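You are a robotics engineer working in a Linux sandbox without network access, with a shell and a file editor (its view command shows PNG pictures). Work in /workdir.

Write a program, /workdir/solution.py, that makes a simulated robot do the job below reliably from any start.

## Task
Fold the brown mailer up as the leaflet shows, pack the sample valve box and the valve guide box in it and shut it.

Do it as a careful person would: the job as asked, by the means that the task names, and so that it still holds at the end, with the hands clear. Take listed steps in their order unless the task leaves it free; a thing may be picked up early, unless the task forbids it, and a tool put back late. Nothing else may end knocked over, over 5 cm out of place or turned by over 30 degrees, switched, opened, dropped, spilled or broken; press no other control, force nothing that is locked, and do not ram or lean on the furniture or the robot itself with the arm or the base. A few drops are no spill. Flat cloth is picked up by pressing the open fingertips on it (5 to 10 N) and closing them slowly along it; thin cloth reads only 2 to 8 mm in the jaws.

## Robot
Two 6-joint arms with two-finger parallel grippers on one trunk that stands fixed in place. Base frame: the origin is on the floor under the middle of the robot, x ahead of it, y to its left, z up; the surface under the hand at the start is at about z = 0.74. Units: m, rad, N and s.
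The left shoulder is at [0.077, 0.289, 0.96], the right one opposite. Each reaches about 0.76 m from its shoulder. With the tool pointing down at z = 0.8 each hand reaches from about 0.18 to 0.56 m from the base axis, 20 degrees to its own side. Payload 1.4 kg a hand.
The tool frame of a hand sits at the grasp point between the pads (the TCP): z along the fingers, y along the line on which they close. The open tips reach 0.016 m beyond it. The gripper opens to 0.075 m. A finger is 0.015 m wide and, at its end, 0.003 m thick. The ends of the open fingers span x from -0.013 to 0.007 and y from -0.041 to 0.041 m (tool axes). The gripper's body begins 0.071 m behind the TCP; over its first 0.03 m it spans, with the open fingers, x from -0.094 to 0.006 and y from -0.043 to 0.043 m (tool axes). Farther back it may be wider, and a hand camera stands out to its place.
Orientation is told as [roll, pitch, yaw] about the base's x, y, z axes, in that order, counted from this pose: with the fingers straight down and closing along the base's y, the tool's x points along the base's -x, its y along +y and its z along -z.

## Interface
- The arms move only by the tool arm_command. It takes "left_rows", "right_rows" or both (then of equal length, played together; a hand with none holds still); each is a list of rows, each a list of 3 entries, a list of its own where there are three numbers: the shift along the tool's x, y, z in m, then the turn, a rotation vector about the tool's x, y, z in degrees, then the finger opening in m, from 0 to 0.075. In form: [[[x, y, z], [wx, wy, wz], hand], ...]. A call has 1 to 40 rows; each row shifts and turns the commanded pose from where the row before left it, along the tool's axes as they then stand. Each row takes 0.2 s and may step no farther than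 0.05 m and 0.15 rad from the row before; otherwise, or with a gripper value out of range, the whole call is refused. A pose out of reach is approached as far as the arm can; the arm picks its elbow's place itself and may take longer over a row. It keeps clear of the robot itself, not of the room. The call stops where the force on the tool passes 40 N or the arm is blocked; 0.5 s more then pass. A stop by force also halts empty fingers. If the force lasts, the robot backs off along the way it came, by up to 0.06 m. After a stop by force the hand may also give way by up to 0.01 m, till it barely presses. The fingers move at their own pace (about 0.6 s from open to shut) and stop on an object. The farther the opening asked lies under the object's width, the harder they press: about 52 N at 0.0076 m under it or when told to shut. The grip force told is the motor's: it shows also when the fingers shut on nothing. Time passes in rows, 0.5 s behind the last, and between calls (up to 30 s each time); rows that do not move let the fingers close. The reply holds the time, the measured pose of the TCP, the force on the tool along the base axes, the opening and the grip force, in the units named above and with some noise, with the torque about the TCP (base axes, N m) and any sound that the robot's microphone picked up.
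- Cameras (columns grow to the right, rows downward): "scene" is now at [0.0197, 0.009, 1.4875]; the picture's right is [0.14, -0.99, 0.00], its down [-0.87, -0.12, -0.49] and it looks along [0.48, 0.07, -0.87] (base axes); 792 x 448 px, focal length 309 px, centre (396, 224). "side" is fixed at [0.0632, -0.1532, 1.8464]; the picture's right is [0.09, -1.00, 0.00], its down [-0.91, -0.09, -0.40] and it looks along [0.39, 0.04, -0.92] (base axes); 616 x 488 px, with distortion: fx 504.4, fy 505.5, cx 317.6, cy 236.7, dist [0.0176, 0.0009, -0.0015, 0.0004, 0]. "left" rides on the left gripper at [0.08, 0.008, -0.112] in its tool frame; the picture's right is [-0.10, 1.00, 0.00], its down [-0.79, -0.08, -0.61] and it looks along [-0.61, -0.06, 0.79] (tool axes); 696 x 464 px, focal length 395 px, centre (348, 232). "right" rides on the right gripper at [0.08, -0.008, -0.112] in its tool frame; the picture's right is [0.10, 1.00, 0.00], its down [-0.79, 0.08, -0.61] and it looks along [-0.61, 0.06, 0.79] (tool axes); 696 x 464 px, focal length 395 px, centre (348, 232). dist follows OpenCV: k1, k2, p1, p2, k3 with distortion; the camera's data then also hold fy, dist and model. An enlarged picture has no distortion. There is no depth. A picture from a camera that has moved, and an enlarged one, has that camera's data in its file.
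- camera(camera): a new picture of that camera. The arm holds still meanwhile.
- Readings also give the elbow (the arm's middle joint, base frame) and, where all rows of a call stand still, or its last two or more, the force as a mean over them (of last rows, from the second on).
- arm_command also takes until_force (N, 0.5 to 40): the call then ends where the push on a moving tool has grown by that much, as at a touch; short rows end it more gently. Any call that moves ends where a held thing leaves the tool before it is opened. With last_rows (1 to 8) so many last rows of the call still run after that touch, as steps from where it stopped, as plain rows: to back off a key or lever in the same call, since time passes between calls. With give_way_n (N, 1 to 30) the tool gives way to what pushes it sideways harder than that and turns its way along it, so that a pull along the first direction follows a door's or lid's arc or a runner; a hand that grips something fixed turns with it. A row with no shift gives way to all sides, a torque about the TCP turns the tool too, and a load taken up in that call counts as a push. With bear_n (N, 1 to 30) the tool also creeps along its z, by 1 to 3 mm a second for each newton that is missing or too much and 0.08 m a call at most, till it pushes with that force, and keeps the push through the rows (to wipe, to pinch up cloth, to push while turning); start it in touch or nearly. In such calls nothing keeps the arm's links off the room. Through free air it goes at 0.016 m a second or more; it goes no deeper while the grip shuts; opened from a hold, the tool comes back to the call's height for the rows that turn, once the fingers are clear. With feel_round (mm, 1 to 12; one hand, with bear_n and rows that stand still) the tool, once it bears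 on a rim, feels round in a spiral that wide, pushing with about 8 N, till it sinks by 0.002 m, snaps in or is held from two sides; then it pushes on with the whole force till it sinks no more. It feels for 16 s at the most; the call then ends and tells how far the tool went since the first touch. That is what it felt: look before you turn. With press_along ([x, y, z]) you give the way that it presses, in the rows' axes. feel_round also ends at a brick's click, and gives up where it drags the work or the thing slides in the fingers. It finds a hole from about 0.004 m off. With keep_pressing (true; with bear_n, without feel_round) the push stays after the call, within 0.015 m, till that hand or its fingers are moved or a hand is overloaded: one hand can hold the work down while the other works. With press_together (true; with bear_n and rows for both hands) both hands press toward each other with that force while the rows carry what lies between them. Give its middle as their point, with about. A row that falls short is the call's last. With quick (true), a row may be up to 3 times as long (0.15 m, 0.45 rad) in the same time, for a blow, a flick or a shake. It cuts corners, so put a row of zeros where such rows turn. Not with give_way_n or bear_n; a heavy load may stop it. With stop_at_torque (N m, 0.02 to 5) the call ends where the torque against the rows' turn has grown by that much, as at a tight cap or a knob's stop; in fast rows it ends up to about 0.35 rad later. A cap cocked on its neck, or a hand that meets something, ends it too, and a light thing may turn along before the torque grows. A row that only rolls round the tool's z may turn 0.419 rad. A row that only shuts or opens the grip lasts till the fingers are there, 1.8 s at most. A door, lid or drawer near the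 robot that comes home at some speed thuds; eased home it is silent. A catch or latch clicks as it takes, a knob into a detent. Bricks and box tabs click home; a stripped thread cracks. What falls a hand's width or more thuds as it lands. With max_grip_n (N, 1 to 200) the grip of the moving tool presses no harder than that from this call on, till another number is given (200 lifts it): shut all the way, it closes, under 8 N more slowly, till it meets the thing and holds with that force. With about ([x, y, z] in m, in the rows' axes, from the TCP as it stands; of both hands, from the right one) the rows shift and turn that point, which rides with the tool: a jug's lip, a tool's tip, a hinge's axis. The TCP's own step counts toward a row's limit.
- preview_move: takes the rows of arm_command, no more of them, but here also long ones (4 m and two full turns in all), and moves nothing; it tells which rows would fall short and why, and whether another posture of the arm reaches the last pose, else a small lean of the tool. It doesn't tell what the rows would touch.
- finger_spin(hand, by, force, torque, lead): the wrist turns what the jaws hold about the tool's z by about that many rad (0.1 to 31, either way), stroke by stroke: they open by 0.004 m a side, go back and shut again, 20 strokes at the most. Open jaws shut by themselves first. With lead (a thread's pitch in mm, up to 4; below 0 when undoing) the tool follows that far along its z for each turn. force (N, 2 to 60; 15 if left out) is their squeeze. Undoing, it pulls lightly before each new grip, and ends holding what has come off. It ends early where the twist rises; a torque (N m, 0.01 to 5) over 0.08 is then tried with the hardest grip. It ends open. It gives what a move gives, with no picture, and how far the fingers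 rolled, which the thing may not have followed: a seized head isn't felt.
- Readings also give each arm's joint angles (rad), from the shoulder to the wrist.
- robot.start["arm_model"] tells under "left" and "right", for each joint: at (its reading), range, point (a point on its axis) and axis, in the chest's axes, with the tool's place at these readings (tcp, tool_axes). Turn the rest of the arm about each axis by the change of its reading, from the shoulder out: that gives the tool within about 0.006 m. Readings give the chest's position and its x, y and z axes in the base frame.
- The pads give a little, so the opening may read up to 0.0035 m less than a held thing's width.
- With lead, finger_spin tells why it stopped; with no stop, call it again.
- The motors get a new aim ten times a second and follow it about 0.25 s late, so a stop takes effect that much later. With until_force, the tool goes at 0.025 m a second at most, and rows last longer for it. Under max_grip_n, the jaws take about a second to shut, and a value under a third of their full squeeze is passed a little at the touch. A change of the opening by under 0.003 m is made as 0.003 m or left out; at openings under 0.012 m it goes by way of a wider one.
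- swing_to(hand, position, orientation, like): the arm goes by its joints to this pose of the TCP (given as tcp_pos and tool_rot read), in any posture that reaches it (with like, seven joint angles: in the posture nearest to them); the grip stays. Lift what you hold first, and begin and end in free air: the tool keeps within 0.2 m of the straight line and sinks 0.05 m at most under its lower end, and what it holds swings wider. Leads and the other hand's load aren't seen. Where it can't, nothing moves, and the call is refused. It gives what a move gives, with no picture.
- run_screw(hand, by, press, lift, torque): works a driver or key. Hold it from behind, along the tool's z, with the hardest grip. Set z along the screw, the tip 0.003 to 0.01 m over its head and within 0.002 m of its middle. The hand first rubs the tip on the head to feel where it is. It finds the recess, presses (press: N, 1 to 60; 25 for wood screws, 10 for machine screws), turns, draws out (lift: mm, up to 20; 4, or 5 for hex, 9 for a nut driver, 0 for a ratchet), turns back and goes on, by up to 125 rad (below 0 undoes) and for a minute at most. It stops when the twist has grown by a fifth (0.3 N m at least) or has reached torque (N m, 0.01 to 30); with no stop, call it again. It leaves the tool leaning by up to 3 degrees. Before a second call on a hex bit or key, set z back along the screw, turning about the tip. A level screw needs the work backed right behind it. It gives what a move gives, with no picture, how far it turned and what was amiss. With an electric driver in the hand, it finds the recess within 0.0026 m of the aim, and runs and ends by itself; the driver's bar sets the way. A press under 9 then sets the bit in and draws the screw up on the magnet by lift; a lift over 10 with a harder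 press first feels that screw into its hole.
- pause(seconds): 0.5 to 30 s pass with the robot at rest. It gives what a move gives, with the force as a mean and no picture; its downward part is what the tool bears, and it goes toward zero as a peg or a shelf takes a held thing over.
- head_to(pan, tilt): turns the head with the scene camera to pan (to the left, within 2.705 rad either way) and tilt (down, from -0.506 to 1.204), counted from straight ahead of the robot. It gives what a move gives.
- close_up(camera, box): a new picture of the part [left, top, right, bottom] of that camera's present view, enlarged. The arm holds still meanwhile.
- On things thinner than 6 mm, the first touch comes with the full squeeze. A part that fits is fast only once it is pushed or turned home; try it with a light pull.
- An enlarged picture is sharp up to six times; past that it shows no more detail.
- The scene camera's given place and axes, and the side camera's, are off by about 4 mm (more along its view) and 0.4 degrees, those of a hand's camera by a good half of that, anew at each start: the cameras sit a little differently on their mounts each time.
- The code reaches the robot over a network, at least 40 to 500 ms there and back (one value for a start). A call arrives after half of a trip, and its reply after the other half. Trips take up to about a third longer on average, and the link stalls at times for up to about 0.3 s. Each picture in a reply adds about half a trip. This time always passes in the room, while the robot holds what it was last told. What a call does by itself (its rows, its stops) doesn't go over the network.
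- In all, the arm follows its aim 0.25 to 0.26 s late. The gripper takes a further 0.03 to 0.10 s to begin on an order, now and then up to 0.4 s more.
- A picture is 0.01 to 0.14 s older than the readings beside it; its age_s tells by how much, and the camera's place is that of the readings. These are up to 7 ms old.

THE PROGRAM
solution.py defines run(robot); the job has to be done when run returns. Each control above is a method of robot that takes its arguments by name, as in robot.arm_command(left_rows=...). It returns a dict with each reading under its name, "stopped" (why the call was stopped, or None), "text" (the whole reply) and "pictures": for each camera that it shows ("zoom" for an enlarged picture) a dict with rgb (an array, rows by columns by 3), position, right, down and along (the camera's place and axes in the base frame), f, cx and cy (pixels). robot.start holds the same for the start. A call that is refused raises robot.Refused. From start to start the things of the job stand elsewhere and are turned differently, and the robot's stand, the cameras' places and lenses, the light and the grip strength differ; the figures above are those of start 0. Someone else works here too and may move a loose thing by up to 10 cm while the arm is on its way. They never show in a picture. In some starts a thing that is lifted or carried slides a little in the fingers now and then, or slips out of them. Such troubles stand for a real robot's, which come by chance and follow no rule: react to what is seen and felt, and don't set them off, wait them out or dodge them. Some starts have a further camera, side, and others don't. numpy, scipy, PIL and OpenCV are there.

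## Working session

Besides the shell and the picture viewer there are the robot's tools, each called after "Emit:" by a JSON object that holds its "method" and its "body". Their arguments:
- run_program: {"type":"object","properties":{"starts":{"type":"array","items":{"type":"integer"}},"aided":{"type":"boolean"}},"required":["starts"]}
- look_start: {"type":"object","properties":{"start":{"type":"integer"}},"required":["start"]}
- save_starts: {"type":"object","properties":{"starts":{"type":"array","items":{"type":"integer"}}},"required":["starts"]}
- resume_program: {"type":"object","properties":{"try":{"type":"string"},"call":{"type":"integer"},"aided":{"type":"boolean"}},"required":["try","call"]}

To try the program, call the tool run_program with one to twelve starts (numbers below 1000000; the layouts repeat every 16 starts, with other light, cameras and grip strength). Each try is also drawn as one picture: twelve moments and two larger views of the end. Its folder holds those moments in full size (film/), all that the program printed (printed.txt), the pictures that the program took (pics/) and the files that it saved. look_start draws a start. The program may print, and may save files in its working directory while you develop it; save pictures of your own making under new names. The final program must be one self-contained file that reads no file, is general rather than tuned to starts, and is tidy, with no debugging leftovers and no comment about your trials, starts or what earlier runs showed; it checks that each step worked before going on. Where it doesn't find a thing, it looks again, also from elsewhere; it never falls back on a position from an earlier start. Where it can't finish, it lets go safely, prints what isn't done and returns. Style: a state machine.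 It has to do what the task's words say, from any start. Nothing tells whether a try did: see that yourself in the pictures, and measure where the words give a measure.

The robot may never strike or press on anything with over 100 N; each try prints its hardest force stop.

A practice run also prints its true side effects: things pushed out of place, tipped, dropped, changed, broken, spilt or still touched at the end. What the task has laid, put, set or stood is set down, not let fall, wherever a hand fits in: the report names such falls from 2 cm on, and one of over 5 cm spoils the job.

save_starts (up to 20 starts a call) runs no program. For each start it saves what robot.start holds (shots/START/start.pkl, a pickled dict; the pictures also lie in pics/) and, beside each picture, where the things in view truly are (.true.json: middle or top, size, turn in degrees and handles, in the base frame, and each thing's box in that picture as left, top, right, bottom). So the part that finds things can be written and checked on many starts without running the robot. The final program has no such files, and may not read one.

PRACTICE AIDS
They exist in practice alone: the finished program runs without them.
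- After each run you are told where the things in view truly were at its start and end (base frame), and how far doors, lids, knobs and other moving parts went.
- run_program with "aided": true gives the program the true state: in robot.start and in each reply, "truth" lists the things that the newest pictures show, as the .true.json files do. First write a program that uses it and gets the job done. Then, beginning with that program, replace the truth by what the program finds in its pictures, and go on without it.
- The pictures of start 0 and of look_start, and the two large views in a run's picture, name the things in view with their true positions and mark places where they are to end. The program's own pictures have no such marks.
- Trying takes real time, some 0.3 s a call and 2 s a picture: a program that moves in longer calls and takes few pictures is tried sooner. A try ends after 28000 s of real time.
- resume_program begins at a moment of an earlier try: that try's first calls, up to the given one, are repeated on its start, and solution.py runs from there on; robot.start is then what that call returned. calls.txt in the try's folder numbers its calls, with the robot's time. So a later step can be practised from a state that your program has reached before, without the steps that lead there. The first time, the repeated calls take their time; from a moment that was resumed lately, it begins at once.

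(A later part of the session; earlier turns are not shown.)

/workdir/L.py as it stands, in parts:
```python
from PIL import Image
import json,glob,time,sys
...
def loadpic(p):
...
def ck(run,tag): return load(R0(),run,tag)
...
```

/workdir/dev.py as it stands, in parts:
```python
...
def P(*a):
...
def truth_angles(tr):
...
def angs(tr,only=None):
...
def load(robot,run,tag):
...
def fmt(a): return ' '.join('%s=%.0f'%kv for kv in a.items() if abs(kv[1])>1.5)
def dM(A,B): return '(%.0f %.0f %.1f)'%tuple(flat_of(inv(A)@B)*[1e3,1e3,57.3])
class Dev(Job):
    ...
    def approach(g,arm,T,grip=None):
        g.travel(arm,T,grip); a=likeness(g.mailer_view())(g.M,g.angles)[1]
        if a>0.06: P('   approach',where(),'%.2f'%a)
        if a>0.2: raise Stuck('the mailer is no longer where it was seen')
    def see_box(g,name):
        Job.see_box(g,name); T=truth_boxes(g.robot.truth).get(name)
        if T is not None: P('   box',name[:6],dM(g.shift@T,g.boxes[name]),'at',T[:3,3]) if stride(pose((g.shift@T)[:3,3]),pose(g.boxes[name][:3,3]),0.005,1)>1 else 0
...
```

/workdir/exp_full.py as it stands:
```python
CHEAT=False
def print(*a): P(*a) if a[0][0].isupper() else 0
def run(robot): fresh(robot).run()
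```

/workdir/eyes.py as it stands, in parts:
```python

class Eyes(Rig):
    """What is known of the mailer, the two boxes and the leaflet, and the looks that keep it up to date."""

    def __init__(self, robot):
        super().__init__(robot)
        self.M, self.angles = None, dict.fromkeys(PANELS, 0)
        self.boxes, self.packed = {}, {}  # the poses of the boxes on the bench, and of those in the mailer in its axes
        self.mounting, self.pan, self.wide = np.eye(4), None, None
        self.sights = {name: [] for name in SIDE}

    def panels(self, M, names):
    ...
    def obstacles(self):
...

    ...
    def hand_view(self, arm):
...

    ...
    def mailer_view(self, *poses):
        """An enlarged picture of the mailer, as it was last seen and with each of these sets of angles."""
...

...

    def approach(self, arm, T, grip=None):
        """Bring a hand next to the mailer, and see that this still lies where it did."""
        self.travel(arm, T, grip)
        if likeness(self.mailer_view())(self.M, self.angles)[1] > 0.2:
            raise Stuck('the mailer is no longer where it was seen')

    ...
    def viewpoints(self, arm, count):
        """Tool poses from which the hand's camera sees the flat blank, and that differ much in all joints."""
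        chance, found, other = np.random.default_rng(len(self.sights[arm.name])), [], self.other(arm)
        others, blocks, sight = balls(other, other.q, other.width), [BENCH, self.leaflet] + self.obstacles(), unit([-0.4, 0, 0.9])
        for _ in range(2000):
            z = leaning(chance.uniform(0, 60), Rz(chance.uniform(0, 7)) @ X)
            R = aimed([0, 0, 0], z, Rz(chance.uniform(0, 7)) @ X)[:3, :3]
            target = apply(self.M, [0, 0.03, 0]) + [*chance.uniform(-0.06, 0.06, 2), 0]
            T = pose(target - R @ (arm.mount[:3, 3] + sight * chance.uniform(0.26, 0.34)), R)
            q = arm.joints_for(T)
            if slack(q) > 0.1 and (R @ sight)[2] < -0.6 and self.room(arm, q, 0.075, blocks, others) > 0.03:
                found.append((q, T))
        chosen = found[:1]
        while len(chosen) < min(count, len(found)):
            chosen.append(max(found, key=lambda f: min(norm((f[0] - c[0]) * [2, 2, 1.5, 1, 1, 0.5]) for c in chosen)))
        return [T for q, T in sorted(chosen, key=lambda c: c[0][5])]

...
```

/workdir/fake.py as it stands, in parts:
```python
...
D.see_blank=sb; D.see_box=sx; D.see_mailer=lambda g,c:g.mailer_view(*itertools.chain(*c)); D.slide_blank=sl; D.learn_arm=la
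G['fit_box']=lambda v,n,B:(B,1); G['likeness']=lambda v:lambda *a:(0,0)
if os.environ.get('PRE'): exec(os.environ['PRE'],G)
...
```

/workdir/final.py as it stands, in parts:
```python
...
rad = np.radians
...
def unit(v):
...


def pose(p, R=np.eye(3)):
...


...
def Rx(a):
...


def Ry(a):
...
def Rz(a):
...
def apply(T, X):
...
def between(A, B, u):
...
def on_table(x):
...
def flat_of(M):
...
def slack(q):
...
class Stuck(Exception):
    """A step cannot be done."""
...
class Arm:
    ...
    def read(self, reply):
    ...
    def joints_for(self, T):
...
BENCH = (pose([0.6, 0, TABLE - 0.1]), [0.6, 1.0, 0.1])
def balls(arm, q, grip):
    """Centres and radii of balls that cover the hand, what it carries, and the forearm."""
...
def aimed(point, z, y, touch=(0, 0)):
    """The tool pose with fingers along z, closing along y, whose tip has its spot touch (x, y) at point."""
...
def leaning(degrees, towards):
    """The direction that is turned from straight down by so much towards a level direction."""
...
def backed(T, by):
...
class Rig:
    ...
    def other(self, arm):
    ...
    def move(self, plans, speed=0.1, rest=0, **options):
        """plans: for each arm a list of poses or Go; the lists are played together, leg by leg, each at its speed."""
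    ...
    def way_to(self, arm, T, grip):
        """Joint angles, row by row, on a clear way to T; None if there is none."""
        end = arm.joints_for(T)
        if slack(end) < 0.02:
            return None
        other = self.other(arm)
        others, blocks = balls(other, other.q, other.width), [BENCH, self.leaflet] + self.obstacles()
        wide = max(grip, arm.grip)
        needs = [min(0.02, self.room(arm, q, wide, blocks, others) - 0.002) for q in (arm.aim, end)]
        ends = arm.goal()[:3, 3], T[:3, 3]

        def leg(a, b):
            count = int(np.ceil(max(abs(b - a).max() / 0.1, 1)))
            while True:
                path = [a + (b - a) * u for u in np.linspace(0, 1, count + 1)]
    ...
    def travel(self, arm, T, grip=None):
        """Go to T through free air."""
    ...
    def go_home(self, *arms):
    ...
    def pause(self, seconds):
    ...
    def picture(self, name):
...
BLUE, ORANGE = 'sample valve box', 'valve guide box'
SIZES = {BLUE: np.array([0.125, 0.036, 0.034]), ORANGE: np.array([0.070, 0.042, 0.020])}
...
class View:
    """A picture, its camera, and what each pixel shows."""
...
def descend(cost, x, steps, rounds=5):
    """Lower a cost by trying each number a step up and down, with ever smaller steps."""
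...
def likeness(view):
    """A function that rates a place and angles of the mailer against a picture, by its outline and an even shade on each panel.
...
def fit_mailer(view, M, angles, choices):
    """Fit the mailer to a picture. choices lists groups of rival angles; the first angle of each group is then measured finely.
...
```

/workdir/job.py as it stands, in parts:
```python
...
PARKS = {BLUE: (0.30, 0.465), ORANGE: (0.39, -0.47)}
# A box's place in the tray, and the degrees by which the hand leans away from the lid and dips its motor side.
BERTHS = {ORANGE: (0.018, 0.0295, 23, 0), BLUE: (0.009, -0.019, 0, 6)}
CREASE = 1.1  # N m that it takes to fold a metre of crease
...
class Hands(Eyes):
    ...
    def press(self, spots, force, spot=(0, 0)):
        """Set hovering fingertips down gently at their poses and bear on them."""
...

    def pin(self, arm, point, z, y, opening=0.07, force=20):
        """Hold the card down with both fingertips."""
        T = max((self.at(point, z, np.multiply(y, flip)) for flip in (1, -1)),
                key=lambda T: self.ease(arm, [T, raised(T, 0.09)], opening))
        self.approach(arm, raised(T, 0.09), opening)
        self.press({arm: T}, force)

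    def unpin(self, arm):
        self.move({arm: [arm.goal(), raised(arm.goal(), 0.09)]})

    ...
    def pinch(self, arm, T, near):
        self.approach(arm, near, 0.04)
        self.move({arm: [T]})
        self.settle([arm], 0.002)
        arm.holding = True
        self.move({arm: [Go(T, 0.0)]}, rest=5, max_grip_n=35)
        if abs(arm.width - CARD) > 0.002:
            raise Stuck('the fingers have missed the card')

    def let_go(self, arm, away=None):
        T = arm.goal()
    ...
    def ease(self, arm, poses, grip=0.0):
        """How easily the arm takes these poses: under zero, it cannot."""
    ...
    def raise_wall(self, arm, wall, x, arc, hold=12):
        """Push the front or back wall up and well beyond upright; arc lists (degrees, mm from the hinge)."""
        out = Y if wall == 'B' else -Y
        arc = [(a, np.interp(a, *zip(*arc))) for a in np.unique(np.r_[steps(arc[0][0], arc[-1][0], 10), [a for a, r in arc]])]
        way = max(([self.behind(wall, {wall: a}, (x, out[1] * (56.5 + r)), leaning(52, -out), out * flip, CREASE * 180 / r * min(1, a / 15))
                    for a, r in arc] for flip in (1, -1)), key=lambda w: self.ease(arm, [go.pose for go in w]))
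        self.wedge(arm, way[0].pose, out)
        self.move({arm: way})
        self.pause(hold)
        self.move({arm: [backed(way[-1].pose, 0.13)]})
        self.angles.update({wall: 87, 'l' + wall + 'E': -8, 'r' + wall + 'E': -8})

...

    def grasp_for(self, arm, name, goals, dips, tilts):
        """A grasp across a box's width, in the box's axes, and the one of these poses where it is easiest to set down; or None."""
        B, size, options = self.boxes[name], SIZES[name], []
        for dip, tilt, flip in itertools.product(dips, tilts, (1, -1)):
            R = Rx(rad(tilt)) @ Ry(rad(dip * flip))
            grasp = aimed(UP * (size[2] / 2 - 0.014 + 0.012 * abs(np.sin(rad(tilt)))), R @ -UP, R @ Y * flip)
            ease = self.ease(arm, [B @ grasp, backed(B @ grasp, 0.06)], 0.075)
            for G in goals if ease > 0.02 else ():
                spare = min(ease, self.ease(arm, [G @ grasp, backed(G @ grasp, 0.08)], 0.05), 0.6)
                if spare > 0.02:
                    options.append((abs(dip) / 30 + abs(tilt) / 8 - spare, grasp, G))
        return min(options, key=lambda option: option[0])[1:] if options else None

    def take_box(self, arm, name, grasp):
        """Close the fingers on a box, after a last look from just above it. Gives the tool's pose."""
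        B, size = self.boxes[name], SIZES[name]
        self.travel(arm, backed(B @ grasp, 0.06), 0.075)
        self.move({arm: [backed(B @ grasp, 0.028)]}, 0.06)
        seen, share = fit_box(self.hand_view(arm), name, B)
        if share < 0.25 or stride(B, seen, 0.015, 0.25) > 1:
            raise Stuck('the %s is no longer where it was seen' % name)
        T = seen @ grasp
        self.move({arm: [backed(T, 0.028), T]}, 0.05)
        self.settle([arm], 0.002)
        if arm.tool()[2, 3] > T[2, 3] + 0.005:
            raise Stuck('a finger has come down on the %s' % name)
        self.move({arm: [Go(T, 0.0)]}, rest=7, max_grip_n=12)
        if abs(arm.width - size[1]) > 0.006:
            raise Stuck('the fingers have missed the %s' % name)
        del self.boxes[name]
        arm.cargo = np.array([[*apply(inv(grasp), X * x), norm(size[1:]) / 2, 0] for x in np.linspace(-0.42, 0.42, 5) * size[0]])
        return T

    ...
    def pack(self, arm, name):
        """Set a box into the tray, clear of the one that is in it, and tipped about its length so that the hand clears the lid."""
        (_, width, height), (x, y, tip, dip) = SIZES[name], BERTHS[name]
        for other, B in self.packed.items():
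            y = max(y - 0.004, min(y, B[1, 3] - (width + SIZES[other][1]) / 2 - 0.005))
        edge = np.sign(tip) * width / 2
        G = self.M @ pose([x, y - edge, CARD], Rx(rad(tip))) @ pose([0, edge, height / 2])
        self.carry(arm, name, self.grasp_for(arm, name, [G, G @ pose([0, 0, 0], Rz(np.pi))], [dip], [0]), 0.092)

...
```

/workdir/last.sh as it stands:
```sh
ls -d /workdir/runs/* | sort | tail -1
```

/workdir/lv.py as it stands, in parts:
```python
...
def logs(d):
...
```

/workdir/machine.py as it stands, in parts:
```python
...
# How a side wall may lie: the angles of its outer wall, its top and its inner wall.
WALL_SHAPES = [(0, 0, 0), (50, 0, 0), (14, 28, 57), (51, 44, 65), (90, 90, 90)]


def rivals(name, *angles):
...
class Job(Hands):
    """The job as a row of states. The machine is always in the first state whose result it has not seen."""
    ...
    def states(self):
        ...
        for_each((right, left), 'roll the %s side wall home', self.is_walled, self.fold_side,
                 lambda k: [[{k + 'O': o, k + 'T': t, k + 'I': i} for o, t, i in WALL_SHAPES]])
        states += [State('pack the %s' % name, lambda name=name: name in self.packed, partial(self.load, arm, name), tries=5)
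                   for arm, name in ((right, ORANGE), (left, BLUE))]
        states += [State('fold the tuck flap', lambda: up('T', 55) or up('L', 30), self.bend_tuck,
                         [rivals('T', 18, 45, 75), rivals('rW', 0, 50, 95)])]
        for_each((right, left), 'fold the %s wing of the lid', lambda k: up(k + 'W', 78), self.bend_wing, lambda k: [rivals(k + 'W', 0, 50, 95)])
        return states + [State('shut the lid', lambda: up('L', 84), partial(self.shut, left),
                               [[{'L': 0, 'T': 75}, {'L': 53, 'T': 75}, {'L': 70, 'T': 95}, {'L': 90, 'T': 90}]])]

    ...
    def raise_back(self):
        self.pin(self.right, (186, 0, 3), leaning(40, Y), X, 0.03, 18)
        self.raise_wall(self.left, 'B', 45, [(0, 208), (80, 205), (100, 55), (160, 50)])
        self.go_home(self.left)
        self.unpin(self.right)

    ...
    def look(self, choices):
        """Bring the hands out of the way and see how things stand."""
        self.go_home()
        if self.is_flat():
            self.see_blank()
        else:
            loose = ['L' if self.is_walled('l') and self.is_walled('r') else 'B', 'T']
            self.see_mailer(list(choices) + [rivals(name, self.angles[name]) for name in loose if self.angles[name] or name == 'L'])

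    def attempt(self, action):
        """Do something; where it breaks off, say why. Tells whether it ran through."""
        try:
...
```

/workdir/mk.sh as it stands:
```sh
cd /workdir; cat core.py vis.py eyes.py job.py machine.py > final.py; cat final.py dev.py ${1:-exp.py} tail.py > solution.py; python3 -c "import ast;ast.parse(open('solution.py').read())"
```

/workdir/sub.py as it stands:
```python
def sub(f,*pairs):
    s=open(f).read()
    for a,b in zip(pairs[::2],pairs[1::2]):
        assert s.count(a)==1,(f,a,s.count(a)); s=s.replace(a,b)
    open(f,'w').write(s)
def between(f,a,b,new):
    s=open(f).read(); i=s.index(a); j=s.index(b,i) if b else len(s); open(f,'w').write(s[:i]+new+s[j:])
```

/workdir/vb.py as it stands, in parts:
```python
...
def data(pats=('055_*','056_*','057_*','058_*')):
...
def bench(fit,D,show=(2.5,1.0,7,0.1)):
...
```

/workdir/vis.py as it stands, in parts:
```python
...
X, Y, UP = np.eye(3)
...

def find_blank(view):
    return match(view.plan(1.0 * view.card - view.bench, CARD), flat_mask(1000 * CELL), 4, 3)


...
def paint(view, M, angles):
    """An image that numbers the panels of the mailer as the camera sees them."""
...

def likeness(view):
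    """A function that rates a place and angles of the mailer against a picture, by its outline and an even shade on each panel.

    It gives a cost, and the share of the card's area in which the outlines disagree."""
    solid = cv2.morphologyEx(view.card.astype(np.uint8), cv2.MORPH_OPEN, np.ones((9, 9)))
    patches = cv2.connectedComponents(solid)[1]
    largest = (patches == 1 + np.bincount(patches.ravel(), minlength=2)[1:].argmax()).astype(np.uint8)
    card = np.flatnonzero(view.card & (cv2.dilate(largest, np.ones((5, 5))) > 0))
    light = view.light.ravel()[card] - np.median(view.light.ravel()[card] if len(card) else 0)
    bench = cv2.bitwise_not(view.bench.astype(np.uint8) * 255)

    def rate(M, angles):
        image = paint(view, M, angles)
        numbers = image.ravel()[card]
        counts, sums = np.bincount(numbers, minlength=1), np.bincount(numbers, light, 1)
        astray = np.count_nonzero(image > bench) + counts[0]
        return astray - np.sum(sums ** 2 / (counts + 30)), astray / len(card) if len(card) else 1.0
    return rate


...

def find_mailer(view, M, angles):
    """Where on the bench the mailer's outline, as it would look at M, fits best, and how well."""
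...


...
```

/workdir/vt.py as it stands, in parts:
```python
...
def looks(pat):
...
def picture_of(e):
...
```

View /tmp/a.png

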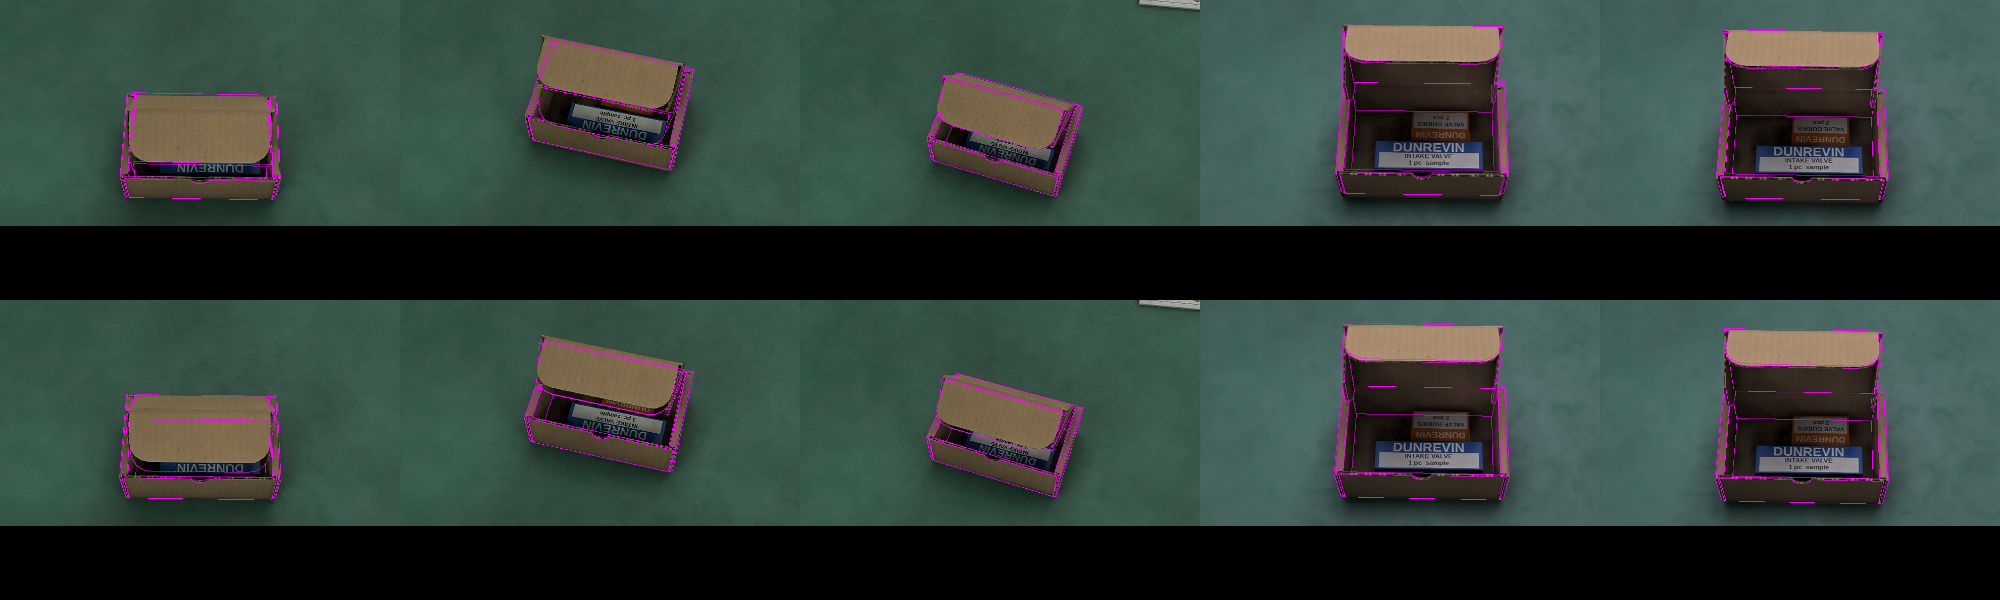

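```bash
cd /workdir; cat > /tmp/q.py <<'E'
exec(open('/workdir/vb.py').read())
D=data(('059_*',))
R=bench(lambda v,e:fit_mailer(v,*e['prior'],e['choices']),D,(2.2,1.0,9,0.1))
for e in D:
    if e['id']=='059_6:519':
        c=picture_of(e); v=View(c,e['mounting']); M,an,bad=fit_mailer(v,*e['prior'],e['choices']); r=likeness(v); ta={**an,**{k:x for k,x in e['angles'].items() if k in an}}
        print(dM(e['M'],e['prior'][0]),fmt(e['prior'][1]),e['choices']); print(fmt(an)); print(fmt(ta))
        for u in np.linspace(0,1.2,13): print('%.1f %.0f %.0f'%(u,r(between(M,e['M'],u),{k:an[k]+(ta[k]-an[k])*u for k in an})[0],r(between(M,e['M'],u),{k:an[k]+(ta[k]-an[k])*u*(k in('L','T','lW')) for k in an})[0]),end=' | ')
E
python3 /tmp/q.py | cut -c1-400
```

```text
flat  n10 mean [0.  0.1 0.1] sd [0.5 0.4 0.3] max [1.1 0.6 0.7] bad 0.007/0.016 t0.7
F     n14 mean [0.1 0.2 0.1] sd [0.7 0.3 0.3] max [1.2 0.7 0.7] bad 0.006/0.009 t0.7
B     n6 mean [ 0.2 -0.2  0.2] sd [0.6 0.4 0.4] max [1.  0.9 0.9] bad 0.010/0.019 t0.7
away  n6 mean [0.1 0.1 0.2] sd [0.3 0.5 0.5] max [0.5 1.  0.7] bad 0.011/0.022 t1.0
ears  n13 mean [-0.1  0.3  0.1] sd [0.4 0.5 0.5] max [1.3 0.9 0.8] bad 0.008/0.042 t1.0
side  n7 mean [-0.3  0.6  0.1] sd [0.3 0.3 0.4] max [0.7 1.  0.8] bad 0.007/0.010 t0.9
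tray  n32 mean [-0.3  0.7 -0.1] sd [0.6 0.5 0.4] max [1.3 1.6 1.1] bad 0.004/0.008 t0.7
lid   n15 mean [-0.3  1.8  0.2] sd [0.5 1.8 0.2] max [1.3 5.4 0.5] bad 0.005/0.032 t0.7
shut  n8 mean [-0.1 -0.3  0.1] sd [0.4 1.9 0.3] max [0.8 3.3 0.6] bad 0.022/0.073 t0.7
   059_0:546 shut [ 0.2  0.1 -0.4] L=36 T=12 0.02
   059_0:560 shut [-0.2  3.2  0.2] L=33 T=22 0.07
   059_0:566 shut [-0.1  0.2  0.6] T=12 0.02
   059_1:286 ears [-0.3  0.9  0.5] F=17 0.01
   059_1:311 ears [0.1 0.3 0.7] F=17 0.01
   059_1:515 lid [-1.3  4.6  0.1]  0.02
   059_1:542 shut [-0.8 -2.5  0.4]  0.01
   059_4:412 tray [ 0.4  0.5 -1.1]  0.01
   059_6:303 ears [-1.3 -0.2  0.4] F=18 0.01
   059_6:312 ears [-0.2 -0.4  0.2] F=18 0.01
   059_6:337 ears [-0.2 -0.1 -0.1] F=18 0.01
   059_6:519 lid [-0.2  5.4  0.3]  0.03
   059_6:526 lid [-0.1  4.7  0.2]  0.03
   059_6:533 lid [-0.1  3.5  0.3]  0.02
   059_6:566 shut [-0.5 -3.3 -0.2]  0.02
(0 -1 0.5) F=88 B=89 L=3 T=77 rFE=90 rBE=87 rO=90 rT=90 rI=90 rW=97 lFE=91 lBE=86 lO=91 lT=90 lI=90 lW=90 [[{'lW': 0}, {'lW': 50}, {'lW': 95}], [{'L': np.float64(2.9618734857448525)}], [{'T': np.float64(76.80237907682655)}]]
F=88 B=89 L=3 T=72 rFE=90 rBE=87 rO=90 rT=90 rI=90 rW=97 lFE=91 lBE=86 lO=91 lT=90 lI=90 lW=92
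F=90 B=89 T=76 rFE=90 rBE=90 rO=90 rT=89 rI=91 rW=96 lFE=90 lBE=90 lO=90 lT=89 lI=90 lW=91
0.0 -33485 -33485 | 0.1 -33454 -33446 | 0.2 -33764 -33587 | 0.3 -33935 -33521 | 0.4 -33965 -33803 | 0.5 -34103 -33813 | 0.6 -34308 -34063 | 0.7 -34465 -34208 | 0.8 -34867 -34147 | 0.9 -34753 -33552 | 1.0 -34591 -33032 | 1.1 -34190 -32136 | 1.2 -33642 -31272 | 
```

```bash
cd /workdir; cat > /tmp/b.py <<'E'
exec(open('/workdir/vb.py').read())
def prep(e,F=False):
    M,an=e['prior']; an=dict(an); ch=[g for g in e['choices'] if len(g)>1]
    for w in 'FB':
        for k in 'lr':
            if an[w]>55 and an[k+w+'E']==0: an[k+w+'E']=-8
    both=an['lO']>80 and an['rO']>80
    ch+=[[{k:an[k]}] for k in (['L'] if both else ['B'] if an['B']>55 else [])+['T']*int(an['T']>8)]
    if F and an['F']>55 and not(an['lO']>80 or an['rO']>80): ch+=[[{'F':70},{'F':88}]]
    return M,an,ch
def fit2(view,M,angles,choices,scales=(-1,1),fev=150,two=False):
    rate, place = likeness(view), flat_of(M)
    for steps in ([0.016, 0.016, 0.12], [0.003, 0.003, 0.02]):
        place = descend(lambda x: rate(on_table(x), angles)[0], place, steps, 3)[0]
        for group in choices:
            angles = min([angles] + [{**angles, **rival} for rival in group], key=lambda a: rate(on_table(place), a)[0])
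    names = sorted({next(iter(group[0])) for group in choices})
    rough, steps = [angles[name] for name in names], np.array([0.0016, 0.0016, 0.012] + [4] * len(names))
    def cost(x): return rate(on_table(x[:3]), {**angles, **dict(zip(names, x[3:]))})[0] + 0.2 * np.sum((x[3:] - rough) ** 2)
    x=np.r_[place, rough]
    if two:
        r=minimize(lambda x:rate(on_table(x[:3]), {**angles, **dict(zip(names, x[3:]))})[1]*5e4+ 0.2 * np.sum((x[3:] - rough) ** 2), x, method='Nelder-Mead', options={'initial_simplex': np.vstack([x, x + 2*np.diag(steps)]), 'maxfev': fev}); x=r.x
    x = descend(cost, x, steps, 3)[0]
    for sign in scales:
        x = minimize(cost, x, method='Nelder-Mead', options={'initial_simplex': np.vstack([x, x + sign * np.diag(steps)]), 'maxfev': fev}).x
    M, angles = on_table(x[:3]), {**angles, **dict(zip(names, x[3:]))}
    return M, angles, rate(M, angles)[1]
if __name__=='__main__':
  D=[e for e in data(('055_*','056_*','057_*','058_*','059_*')) if e['stage'] in('lid',)]
  for k in (dict(),dict(scales=(-3,3,-1,1)),dict(two=True),dict(two=True,scales=(-2,2))):
    print(k); bench(lambda v,e:fit2(v,*prep(e),**k),D,(2.5,1.0,9,0.1))
E
time python3 /tmp/b.py | cut -c1-150
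```

```text
{}
lid   n28 mean [-0.1  1.4  0.1] sd [0.5 1.4 0.3] max [1.3 5.4 0.7] bad 0.006/0.032 t0.7
   059_1:515 lid [-1.3  4.6  0.1]  0.02
   059_6:519 lid [-0.2  5.4  0.3]  0.03
   059_6:526 lid [-0.1  4.7  0.2]  0.03
   059_6:533 lid [-0.1  3.5  0.3]  0.02
{'scales': (-3, 3, -1, 1)}
lid   n28 mean [-0.1  1.   0.1] sd [0.4 0.7 0.3] max [1.2 2.4 0.5] bad 0.005/0.011 t1.3
   059_1:515 lid [-1.2  2.4  0.1]  0.01
{'two': True}
lid   n28 mean [-0.1  0.8  0.1] sd [0.4 0.5 0.2] max [1.1 1.9 0.5] bad 0.003/0.010 t0.9
{'two': True, 'scales': (-2, 2)}
lid   n28 mean [-0.1  0.8  0.1] sd [0.5 0.5 0.3] max [1.3 1.9 0.5] bad 0.003/0.010 t1.0
real	1m3.892s
user	1m50.666s
sys	0m0.439s
```

```bash
cd /workdir; cat > /tmp/b2.py <<'E'
exec(open('/tmp/b.py').read().split("if __name__")[0])
D=[e for e in data(('055_*','056_*','057_*','058_*','059_*'))]
bench(lambda v,e:fit2(v,*prep(e,True),two=True,scales=(-1.5,1)),D,(2.5,1.0,9,0.1))
E
time python3 /tmp/b2.py | cut -c1-150
```

```text
flat  n26 mean [ 0.   0.1 -0. ] sd [0.4 0.4 0.3] max [0.9 0.9 0.7] bad 0.006/0.016 t0.9
F     n33 mean [0.2 0.2 0. ] sd [0.6 0.4 0.3] max [1.2 0.9 0.7] bad 0.006/0.020 t1.0
B     n15 mean [0.4 0.5 0. ] sd [0.6 0.9 0.5] max [1.4 2.1 0.9] bad 0.010/0.038 t0.9
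away  n15 mean [0.1 0.3 0.2] sd [0.5 0.4 0.4] max [1.1 1.1 0.8] bad 0.009/0.022 t1.4
ears  n37 mean [0.1 0.6 0.1] sd [0.4 0.4 0.3] max [1.3 1.2 0.8] bad 0.007/0.042 t1.4
side  n18 mean [-0.1  0.4 -0.1] sd [0.5 0.5 0.3] max [0.9 1.1 0.8] bad 0.007/0.019 t1.2
tray  n70 mean [-0.1  0.7 -0.1] sd [0.5 0.6 0.4] max [1.3 1.6 0.9] bad 0.004/0.010 t0.9
lid   n28 mean [-0.1  0.8  0.1] sd [0.5 0.5 0.2] max [1.2 1.9 0.5] bad 0.003/0.010 t0.9
shut  n12 mean [ 0.  -0.6  0. ] sd [0.4 1.3 0.3] max [0.7 3.  0.6] bad 0.019/0.069 t0.9
   055_0:343 ears [ 0.8 -0.1  0.1] F=11 0.01
   055_0:417 ears [0.7 1.  0.1] rT=11 0.01
   055_0:450 ears [ 0.1  1.  -0.3] rT=13 0.01
   055_2:380 ears [0.4 0.7 0.6] rFE=16 rT=17 rBE=14 0.03
   055_2:413 ears [0.3 0.8 0.4] rT=16 0.02
   055_8:312 away [1.1 0.5 0.1] F=18 0.02
   055_8:336 ears [ 0.3  0.5 -0.3] F=13 0.04
   055_8:366 ears [1.3 0.6 0.2] F=15 lFE=-49 0.04
   055_8:407 side [ 0.8 -0.  -0.2] F=20 0.02
   055_8:445 ears [0.8 0.7 0. ] rFE=17 rBE=16 rT=13 0.01
   055_8:487 ears [ 0.5  0.4 -0.2] rFE=-12 rBE=-16 rT=14 0.03
   058_4:285 ears [ 0.   0.8 -0.1] F=10 0.01
   058_4:308 ears [-0.3  0.6  0.1] F=-16 0.01
   059_0:546 shut [-0.2  0.2  0.1] L=35 T=14 0.02
   059_0:560 shut [-0.1  0.5 -0.1] L=31 T=24 0.07
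   059_0:566 shut [0.  0.3 0.6] T=27 0.02
   059_4:286 away [ 0.5  0.3 -0.8] F=9 0.01
   059_4:310 ears [-0.2  0.8 -0.8] F=12 0.01
   059_4:336 ears [-0.1  1.  -0.5] F=-15 0.01
   059_6:566 shut [-0.2 -3.   0. ]  0.02
   059_8:337 ears [ 0.2 -0.3 -0.3] F=14 0.04
real	2m17.547s
user	4m28.725s
sys	0m0.827s
```

```bash
cd /workdir; cat > /tmp/e.py <<'E'
exec(open('/workdir/sub.py').read())
between('vis.py',"    def cost(x):\n        return rate(on_table(x[:3])","    M, angles = on_table(x[:3]), {**angles","""    def cost(x, outline_only=False):
        return rate(on_table(x[:3]), {**angles, **dict(zip(names, x[3:]))})[outline_only] + 4e-6 * np.sum((x[3:] - rough) ** 2)
    x = descend(cost, creep(partial(cost, outline_only=True), np.r_[place, rough], 2 * steps), steps, 3)[0]
    x = creep(cost, creep(cost, x, -1.5 * steps), steps)
""")
sub('vis.py',"def find_blank(view):","""def creep(cost, x, steps):
    \"\"\"Lower a cost by changing all numbers together, which also follows a slanting valley.\"\"\"
    return minimize(cost, x, method='Nelder-Mead', options={'initial_simplex': np.vstack([x, x + np.diag(steps)]), 'maxfev': 150}).x


def find_blank(view):""",
"""        return astray - np.sum(sums ** 2 / (counts + 30)), astray / len(card) if len(card) else 1.0
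""","""        return (astray - np.sum(sums ** 2 / (counts + 30))) / area, astray / area
""",
"def likeness(view):","def likeness(view, area):")
E
cat > /tmp/q.py <<'E'
exec(open('/workdir/vb.py').read()); exec(open('/workdir/lv.py').read().split("if __name__")[0])
for d in sorted(glob.glob('/workdir/runs/059_*')):
    mount=looks(d.split('/')[-1])[0]['mounting']; E={e['n']:e for e in logs(d)}
    lines=[l.split() for l in open(d+'/calls.txt')]; zs=[int(l[0]) for l in lines if len(l)>3 and l[3]=='close_up']; fs=sorted(glob.glob(d+'/pics/*_zoom.png'),key=lambda p:int(os.path.basename(p).split('_')[0])); o=[]
    for n,f in zip(zs,fs):
        e=E[max(k for k in E if k<=n)]; nx=E[min([k for k in E if k>n] or [e['n']])]
        if not any(t in e['tag'] for t in('pinch','pin','crease','shut','carry<pack')) or 'travel' not in e['tag']: continue
        v=View(loadpic(f),mount); an=truth_angles(e['truth']); r=likeness(v)
        def a(M):
            card=(v.card.sum()); im=paint(v,M,an); x=r(M,an)[1]; 
            solid = cv2.morphologyEx(v.card.astype(np.uint8), cv2.MORPH_OPEN, np.ones((9, 9))); p=cv2.connectedComponents(solid)[1]; lg=(p==1+np.bincount(p.ravel(),minlength=2)[1:].argmax()).astype(np.uint8); c=(v.card&(cv2.dilate(lg,np.ones((5,5)))>0)).sum()
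            return x*c/(im>0).sum()
        o.append('%s %.0f/%.0f/%.0f'%(e['tag'].split('<')[-1][:5],100*a(e['M']),100*min(a(pose(Rz(k*np.pi/2)@[0.01,0,0])@e['M']) for k in range(4)),100*min(a(pose(Rz(k*np.pi/2)@[0.025,0,0])@e['M']) for k in range(4))))
    print(d[-6:],' '.join(o))
E
python3 /tmp/q.py
```

```text
start0 creas 1/1/1 creas 1/1/1 pin 1/3/6 creas 1/4/9 pin 1/4/9 turn_ 1/1/3 hold_ 1/6/13 hold_ 1/5/13 hold_ 1/6/13 hold_ 1/4/11 pack 0/10/25 pack 1/10/24 hold_ 1/10/24 hold_ 1/7/17 shut 1/8/23 shut 10/3/13 shut 9/5/15
start1 creas 0/2/6 pin 1/4/11 turn_ 0/5/12 creas 0/5/13 pin 0/5/13 turn_ 1/2/4 hold_ 1/5/12 hold_ 1/6/13 hold_ 3/8/15 turn_ 3/6/11 hold_ 1/5/12 pack 1/9/24 pack 1/10/24 hold_ 1/10/24 hold_ 2/7/16 shut 4/4/19
start2 creas 1/1/1 creas 1/1/1 pin 2/3/6 creas 1/4/9 pin 1/4/9 turn_ 1/2/4 hold_ 2/6/14 hold_ 1/6/14 hold_ 2/6/14 hold_ 1/5/12 pack 1/10/25 pack 1/10/25 hold_ 1/10/25 hold_ 2/8/18 shut 1/8/23
start4 creas 0/0/0 creas 0/0/0 creas 0/0/0 pin 1/2/6 creas 1/3/8 pin 1/4/9 turn_ 1/2/3 hold_ 1/5/13 hold_ 1/5/13 hold_ 1/5/13 hold_ 1/4/12 pack 1/10/25 pack 1/10/24 hold_ 1/10/24 hold_ 1/7/17 shut 2/8/22
start6 creas 2/1/1 pin 1/3/6 turn_ 1/3/8 creas 1/4/8 pin 1/4/9 turn_ 1/2/4 hold_ 1/5/12 turn_ 3/7/13 hold_ 1/6/14 hold_ 3/7/15 hold_ 2/5/12 pack 1/9/24 pack 1/9/24 hold_ 1/10/24 hold_ 3/9/19 turn_ 5/2/7 turn_ 4/2/6 turn_ 4/3/6 shut 2/7/21
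start8 creas 0/2/5 pin 0/5/11 creas 0/5/12 pin 1/5/13 turn_ 1/1/3 hold_ 5/9/16 hold_ 4/7/13 hold_ 4/7/13 hold_ 1/4/11 pack 0/10/24 pack 1/10/24 hold_ 1/10/24 hold_ 0/7/16 shut 1/9/21
```

```bash
cd /workdir; cat > /tmp/e.py <<'E'
exec(open('/workdir/sub.py').read())
between('vis.py','def likeness','def find_mailer','''# How well the mailer fits a picture: the pixels in which the outlines disagree, these less a reward for an even shade
# on each panel, and their share of the mailer's area.
Rating = namedtuple('Rating', 'astray cost share')


def likeness(view):
    """A function that rates a place and angles of the mailer against a picture."""
    solid = cv2.morphologyEx(view.card.astype(np.uint8), cv2.MORPH_OPEN, np.ones((9, 9)))
    patches = cv2.connectedComponents(solid)[1]
    largest = (patches == 1 + np.bincount(patches.ravel(), minlength=2)[1:].argmax()).astype(np.uint8)
    card = np.flatnonzero(view.card & (cv2.dilate(largest, np.ones((5, 5))) > 0))
    light = view.light.ravel()[card] - np.median(view.light.ravel()[card] if len(card) else 0)
    bench = cv2.bitwise_not(view.bench.astype(np.uint8) * 255)

    def rate(M, angles):
        image = paint(view, M, angles)
        numbers = image.ravel()[card]
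        counts, sums = np.bincount(numbers, minlength=1), np.bincount(numbers, light, 1)
        astray = np.count_nonzero(image > bench) + counts[0]
        return Rating(astray, astray - np.sum(sums ** 2 / (counts + 30)), (astray + 1) / (np.count_nonzero(image) + 1))
    return rate


def fit_mailer(view, M, angles, choices):
    """Fit the mailer to a picture. choices lists groups of rival angles; the first angle of each group is then measured finely.

    Gives the place, the angles, and the share of the mailer's area in which the outlines disagree."""
    rate, place = likeness(view), flat_of(M)
    for steps in ([0.016, 0.016, 0.12], [0.003, 0.003, 0.02]):
        place = descend(lambda x: rate(on_table(x), angles).cost, place, steps, 3)[0]
        for group in choices:
            angles = min([angles] + [{**angles, **rival} for rival in group], key=lambda a: rate(on_table(place), a).cost)
    names = sorted({next(iter(group[0])) for group in choices})
    rough, steps = [angles[name] for name in names], np.array([0.0016, 0.0016, 0.012] + [4] * len(names))

    def shape(x):
        return on_table(x[:3]), {**angles, **dict(zip(names, x[3:]))}

    def cost(x, kind='cost'):
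        return getattr(rate(*shape(x)), kind) + 0.2 * np.sum((x[3:] - rough) ** 2)
    x = creep(partial(cost, kind='astray'), np.r_[place, rough], 2 * steps)
    x = creep(cost, creep(cost, descend(cost, x, steps, 3)[0], -1.5 * steps), steps)
    return *shape(x), rate(*shape(x)).share


''')
sub('vis.py',"def find_blank(view):","""def creep(cost, x, steps):
    \"\"\"Lower a cost by changing all numbers together, which also follows a slanting valley.\"\"\"
    return minimize(cost, x, method='Nelder-Mead', options={'initial_simplex': np.vstack([x, x + np.diag(steps)]), 'maxfev': 150}).x


def find_blank(view):""")
sub('eyes.py',"(self.M, self.angles)[1] > 0.2:","(self.M, self.angles).share > 0.08:",
"""    def approach(self""","""    def see_lid(self, arm, choices):
        \"\"\"Measure the lid from the side, as the head camera looks along a lid that is partly down.\"\"\"
        towards = self.M[:3, 0] * arm.s
        R = aimed([0, 0, 0], leaning(38, towards), np.cross(towards, UP))[:3, :3]
        self.travel(arm, pose(apply(self.M, UP * 0.08) - R @ (arm.mount[:3, 3] + SIGHT * 0.34), R), 0.075)
        _, angles, astray = fit_mailer(self.hand_view(arm), self.M, self.angles, choices)
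        self.go_home(arm)
        if astray > 0.1:
            raise Stuck('the lid is not clear')
        self.angles = angles

    def approach(self""",
"others, blocks, sight = balls(other, other.q, other.width), [BENCH, self.leaflet] + self.obstacles(), unit([-0.4, 0, 0.9])","others, blocks = balls(other, other.q, other.width), [BENCH, self.leaflet] + self.obstacles()",
"+ sight * chance","+ SIGHT * chance","(R @ sight)[2]","(R @ SIGHT)[2]",
"\n\nclass Eyes(Rig):","\n\nSIGHT = unit([-0.4, 0, 0.9])  # where a hand's camera looks past the fingers, in the tool's axes\n\n\nclass Eyes(Rig):")
sub('dev.py',"a=likeness(g.mailer_view())(g.M,g.angles)[1]","a=likeness(g.mailer_view())(g.M,g.angles).share","if a>0.06:","if a>0.045:","if a>0.2:","if a>0.08:")
sub('fake.py',"lambda v:lambda *a:(0,0)","lambda v:lambda *a:Rating(0,0,0); G['fit_mailer']=lambda v,M,a,c:(M,a,0)")
E
python3 /tmp/e.py; sh mk.sh exp_full.py; cat > /tmp/q.py <<'E'
exec(open('/workdir/L.py').read())
g=ck('059_start0',526); a=g.left
for s in (1,-1):
    towards=g.M[:3,0]*a.s; R=aimed([0,0,0],leaning(38,towards),s*np.cross(towards,UP))[:3,:3]; T=pose(apply(g.M,UP*0.08)-R@(a.mount[:3,3]+SIGHT*0.34),R)
    print(T[:3,3],R[:,0],R@SIGHT,slack(a.joints_for(T)),g.ease(a,[T],0.075))
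E
python3 /tmp/q.py
```

```text
[0.396 0.074 1.012] [-0.032 -0.787  0.616] [-0.01  -0.242 -0.97 ] 0.18585433885122948 0.1658543388512295
[0.384 0.167 0.94 ] [ 0.032  0.787 -0.616] [-0.035 -0.882 -0.47 ] 0.5485694517729819 0.5285694517729819
```

```bash
cd /workdir; cat > /tmp/e.py <<'E'
exec(open('/workdir/sub.py').read())
sub('eyes.py',"np.cross(towards, UP))[:3, :3]","np.cross(UP, towards))[:3, :3]")
between('job.py',"    def grasp_for(","    def take_box(",'''    def grasp_for(self, arm, name, goals, dips, tilts, aside=0 * X):
        """A grasp across a box's width, in the box's axes, and the one of these poses where it is easiest to set down; or None."""
        B, size, options = self.boxes[name], SIZES[name], []
        for dip, tilt, flip, G in itertools.product(dips, tilts, (1, -1), goals):
            R = Rx(rad(tilt)) @ Ry(rad(dip * flip))
            grasp = aimed(aside @ G[:3, :3] + UP * (size[2] / 2 - 0.014 + 0.012 * abs(np.sin(rad(tilt)))), R @ -UP, R @ Y * flip)
            spare = min(self.ease(arm, [B @ grasp, backed(B @ grasp, 0.06)], 0.075), self.ease(arm, [G @ grasp, backed(G @ grasp, 0.08)], 0.05))
            if spare > 0.02:
                options.append((abs(dip) / 30 + abs(tilt) / 8 - min(spare, 0.6), grasp, G))
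        return min(options, key=lambda option: option[0])[1:] if options else None

''')
sub('job.py',"""# A box's place in the tray, and the degrees by which the hand leans away from the lid and dips its motor side.
BERTHS = {ORANGE: (0.018, 0.0295, 23, 0), BLUE: (0.009, -0.019, 0, 6)}""",
"""# A box's place in the tray, where along it the hand holds it, and the degrees by which that leans from the lid and dips its motor side.
BERTHS = {ORANGE: (0.018, 0.0295, 0, 23, 0), BLUE: (-0.001, -0.019, 0.01, 0, 6)}""",
"(x, y, tip, dip) = SIZES","(x, y, along, tip, dip) = SIZES","[dip], [0]), 0.092)","[dip], [0], along * self.M[:3, 0]), 0.092)",
"""        self.move({arm: way})
        self.pause(hold)
        self.move({arm: [backed(way[-1].pose, 0.13)]})""","""        self.move({arm: way}, [0.1 if a < 115 else 0.02 for a, _ in arc])  # beyond that, its ears come down on the sides
        self.pause(hold)
        self.move({arm: [backed(way[-1].pose, 0.13)]})""",
"""        self.press({arm: T}, force)

    def unpin(self, arm):
""","""        arm.holding = True
        self.press({arm: T}, force)

    def unpin(self, arm):
        arm.holding = False
""","opening=0.07, force=20):","opening=0.07, force=18):")
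sub('machine.py',"0.03, 18)","0.03)",
"[[{'L': 0, 'T': 75}, {'L': 53, 'T': 75}, {'L': 70, 'T': 95}, {'L': 90, 'T': 90}]])]","[[{'L': lid, 'T': tuck} for lid, tuck in LID_SHAPES]])]",
"(90, 90, 90)]\n","(90, 90, 90)]\nLID_SHAPES = [(0, 75), (20, 75), (35, 75), (50, 75), (65, 102), (78, 95), (90, 90)]  # lid and tuck flap\n",
"""if self.angles[name] or name == 'L'])
""","""if self.angles[name] or name == 'L'])
            if any('L' in group[0] for group in choices):
                self.see_lid(self.left, list(choices) + [rivals('T', 75)])
""")
sub('dev.py',"    def see_box(g,name):","""    def see_lid(g,arm,choices):
        try: Job.see_lid(g,arm,choices)
        finally: P('   lid',fmt({k:g.angles[k] for k in 'LT'}),angs(g.robot.truth,['L','T']))
    def see_box(g,name):""")
E
python3 /tmp/e.py; sh mk.sh exp_full.py; time python3 fake.py 0 | grep -v click | cut -c1-150 | tail -9; sh rs.sh 059_start0 526 "" False; cat > exp.py <<'E'
CHEAT=False
def print(*a): P(*a) if a[0][0].isupper() else 0
def run(robot):
    g=load(robot,'059_start0',546); s=g.states()[-1]; g.look(s.choices); g.tries[s.task]=2; g.run()
E
sh mk.sh
```

```text
177 roll the left side wall home:  (372 8 -91) t0
205 pack the valve guide box:  (372 8 -91) t0
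223 pack the sample valve box:  (372 8 -91) t0
241 fold the tuck flap:  (372 8 -91) t0
275 fold the left wing of the li:  (372 8 -91) t0
   lid L=90 T=90 M(468 -64 0)-82/0
301 shut the lid:  (372 8 -91) t0
The mailer is folded, packed and shut.

real	0m8.015s
user	0m8.100s
sys	0m0.072s
```

Emit:
{"method": "resume_program", "body": {"try": "059_start0", "call": 546, "aided": true}}

```text
start 0: the program ran to its end; ended at 1322 s after 28 calls; force stops 0; side effects: none; picture: runs/060_start0/film.png
truly, at the start (base frame, m): brown mailer middle [0.468, -0.064, 0.741], turned -82.0 degrees; sample valve box middle [0.404, 0.295, 0.757], turned 165.0 degrees; brown mailer inside top [0.472, -0.064, 0.743], turned -82.0 degrees; valve guide box middle [0.571, -0.332, 0.75], turned -49.0 degrees; brown mailer left front ear middle [0.366, 0.037, 0.741], turned to -0.0 degrees (shut 90.0, open 0.0); brown mailer left inner wall middle [0.44, 0.128, 0.741], turned to 0.0 degrees (shut 90.0, open 0.0); brown mailer left wall top middle [0.445, 0.094, 0.741], turned to 0.0 degrees (shut 90.0, open 0.0); brown mailer left outer wall middle [0.45, 0.06, 0.741], turned to -0.0 degrees (shut 90.0, open 0.0); brown mailer front wall middle [0.382, -0.077, 0.741], turned to 0.0 degrees (shut 90.0, open 0.0); brown mailer right front ear middle [0.399, -0.19, 0.741], turned to -0.0 degrees (shut 90.0, open 0.0); brown mailer left back ear middle [0.537, 0.062, 0.741], turned to 0.0 degrees (shut 90.0, open 0.0); brown mailer right outer wall middle [0.487, -0.188, 0.741], turned to -0.0 degrees (shut 90.0, open 0.0); brown mailer right wall top middle [0.492, -0.222, 0.741], turned to 0.0 degrees (shut 90.0, open 0.0); brown mailer right inner wall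 middle [0.497, -0.256, 0.741], turned to 0.0 degrees (shut 90.0, open 0.0); brown mailer back wall middle [0.556, -0.051, 0.741], turned to -0.0 degrees (shut 90.0, open 0.0); brown mailer right back ear middle [0.571, -0.165, 0.741], turned to 0.0 degrees (shut 90.0, open 0.0)
truly, at the end (base frame, m): brown mailer middle [0.376, 0.006, 0.741], turned -89.0 degrees; sample valve box middle [0.355, -0.006, 0.76], turned 92.0 degrees; brown mailer inside top [0.38, 0.006, 0.743], turned -89.0 degrees; valve guide box middle [0.404, -0.014, 0.753], turned 90.0 degrees; brown mailer left lid wing middle [0.377, 0.088, 0.833], turned to 90.6 degrees (shut 90.0, open 0.0)
truly, parts that move: brown mailer left front ear turns from 90 (shut) to 0 (open) degrees: -0 at the start, -22.5 to 152.9 on the way, 89.5 at the end; brown mailer left inner wall turns from 90 (shut) to 0 (open) degrees: 0 at the start, 0 to 101.3 on the way, 90.3 at the end; brown mailer left wall top turns from 90 (shut) to 0 (open) degrees: 0 at the start, 0 to 90 on the way, 89 at the end; brown mailer left outer wall turns from 90 (shut) to 0 (open) degrees: -0 at the start, -0.1 to 90.4 on the way, 89.6 at the end; brown mailer front wall turns from 90 (shut) to 0 (open) degrees: 0 at the start, 0 to 144.6 on the way, 90.6 at the end; brown mailer right front ear turns from 90 (shut) to 0 (open) degrees: -0 at the start, -22.5 to 151.7 on the way, 89.5 at the end; brown mailer left back ear turns from 90 (shut) to 0 (open) degrees: 0 at the start, -18.2 to 145.7 on the way, 89.5 at the end; brown mailer right outer wall turns from 90 (shut) to 0 (open) degrees: -0 at the start, -0 to 90.4 on the way, 89.6 at the end
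```

```bash
cd /workdir; cat runs/060_start0/out.txt; python3 lv.py 060_0 546 580 L,T,lW,rW l | cut -c1-170; ls runs/060_start0/pics | tail
```

```text
   vis (-0 -0 -0.3) L=35 T=16
   lid L=42 T=76 L=38 T=76 M(381 2 0)-91/0
   vis (-1 -0 0.3) T=22
   lid L=42 T=76 L=38 T=76 M(376 6 0)-89/0
553 shut the lid:  (373 7 -88) t1322
Not done: shut the lid
547 see_mai L=44 T=76 lW=91 rW=98 M 0,0,0 
551  L(-159,-6,190) e-1,1,2 F0,0,0 w75.0/0 L=38 T=76 lW=91 rW=98 M 0,0,0 
556 shut L(-11,-17,141) e0,2,1 F0,0,1 w56.0/0 L=38 T=76 lW=91 rW=98 M 0,0,0 
557 shut L(-10,-19,141) e1,0,0 F0,-1,0 w56.0/0 L=38 T=76 lW=91 rW=98 M 0,0,0 
558 shut L(-18,-29,106) e-6,-17,-11 F1,1,1 w40.0/0 L=58 T=91 lW=91 rW=98 M -1,2,-1 
559 shut L(-18,-33,97) e-7,-15,-10 F1,1,2 w39.2/0 L=64 T=93 lW=91 rW=98 M -1,2,-1 
560 shut L(-17,-31,95) e-5,-9,-3 F0,0,3 w38.4/1 L=64 T=97 lW=91 rW=98 M 0,5,-1 
561 shut L(-13,-28,92) e-2,-2,3 F-2,-1,9 w38.9/4 L=64 T=98 lW=91 rW=98 M 3,10,-1 
562 shut L(-13,-29,94) e-1,2,3 F-1,-1,1 w42.3/1 L=64 T=91 lW=91 rW=98 M 3,10,-1 
563 shut L(-12,-34,97) e0,6,2 F-1,0,2 w58.8/0 L=64 T=76 lW=91 rW=98 M 3,10,-1 
564 shut L(-11,-38,98) e1,13,5 F-1,0,3 w69.2/1 L=64 T=76 lW=91 rW=98 M 2,10,-1 
565 shut L(-11,-38,95) e1,18,14 F0,2,9 w72.5/0 L=64 T=76 lW=91 rW=98 M 2,10,-1 
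566 shut L(-10,-39,89) e1,20,22 F-2,0,16 w72.5/0 L=64 T=76 lW=91 rW=98 M 2,10,-1 
567 shut L(-10,-40,89) e1,19,21 F-2,0,15 w72.5/1 L=65 T=76 lW=91 rW=100 M 3,10,-1 
568 shut L(-16,-51,128) e-4,8,1 F0,0,0 w72.2/0 L=43 T=76 lW=91 rW=98 M -1,-6,5 
572  L(-160,-6,190) e-1,2,2 F0,2,0 w75.0/0 L=38 T=76 lW=91 rW=98 M -4,-5,2 
606_zoom.json
606_zoom.png
609_left.json
609_left.png
612_zoom.json
612_zoom.png
627_zoom.json
627_zoom.png
630_left.json
630_left.png
```

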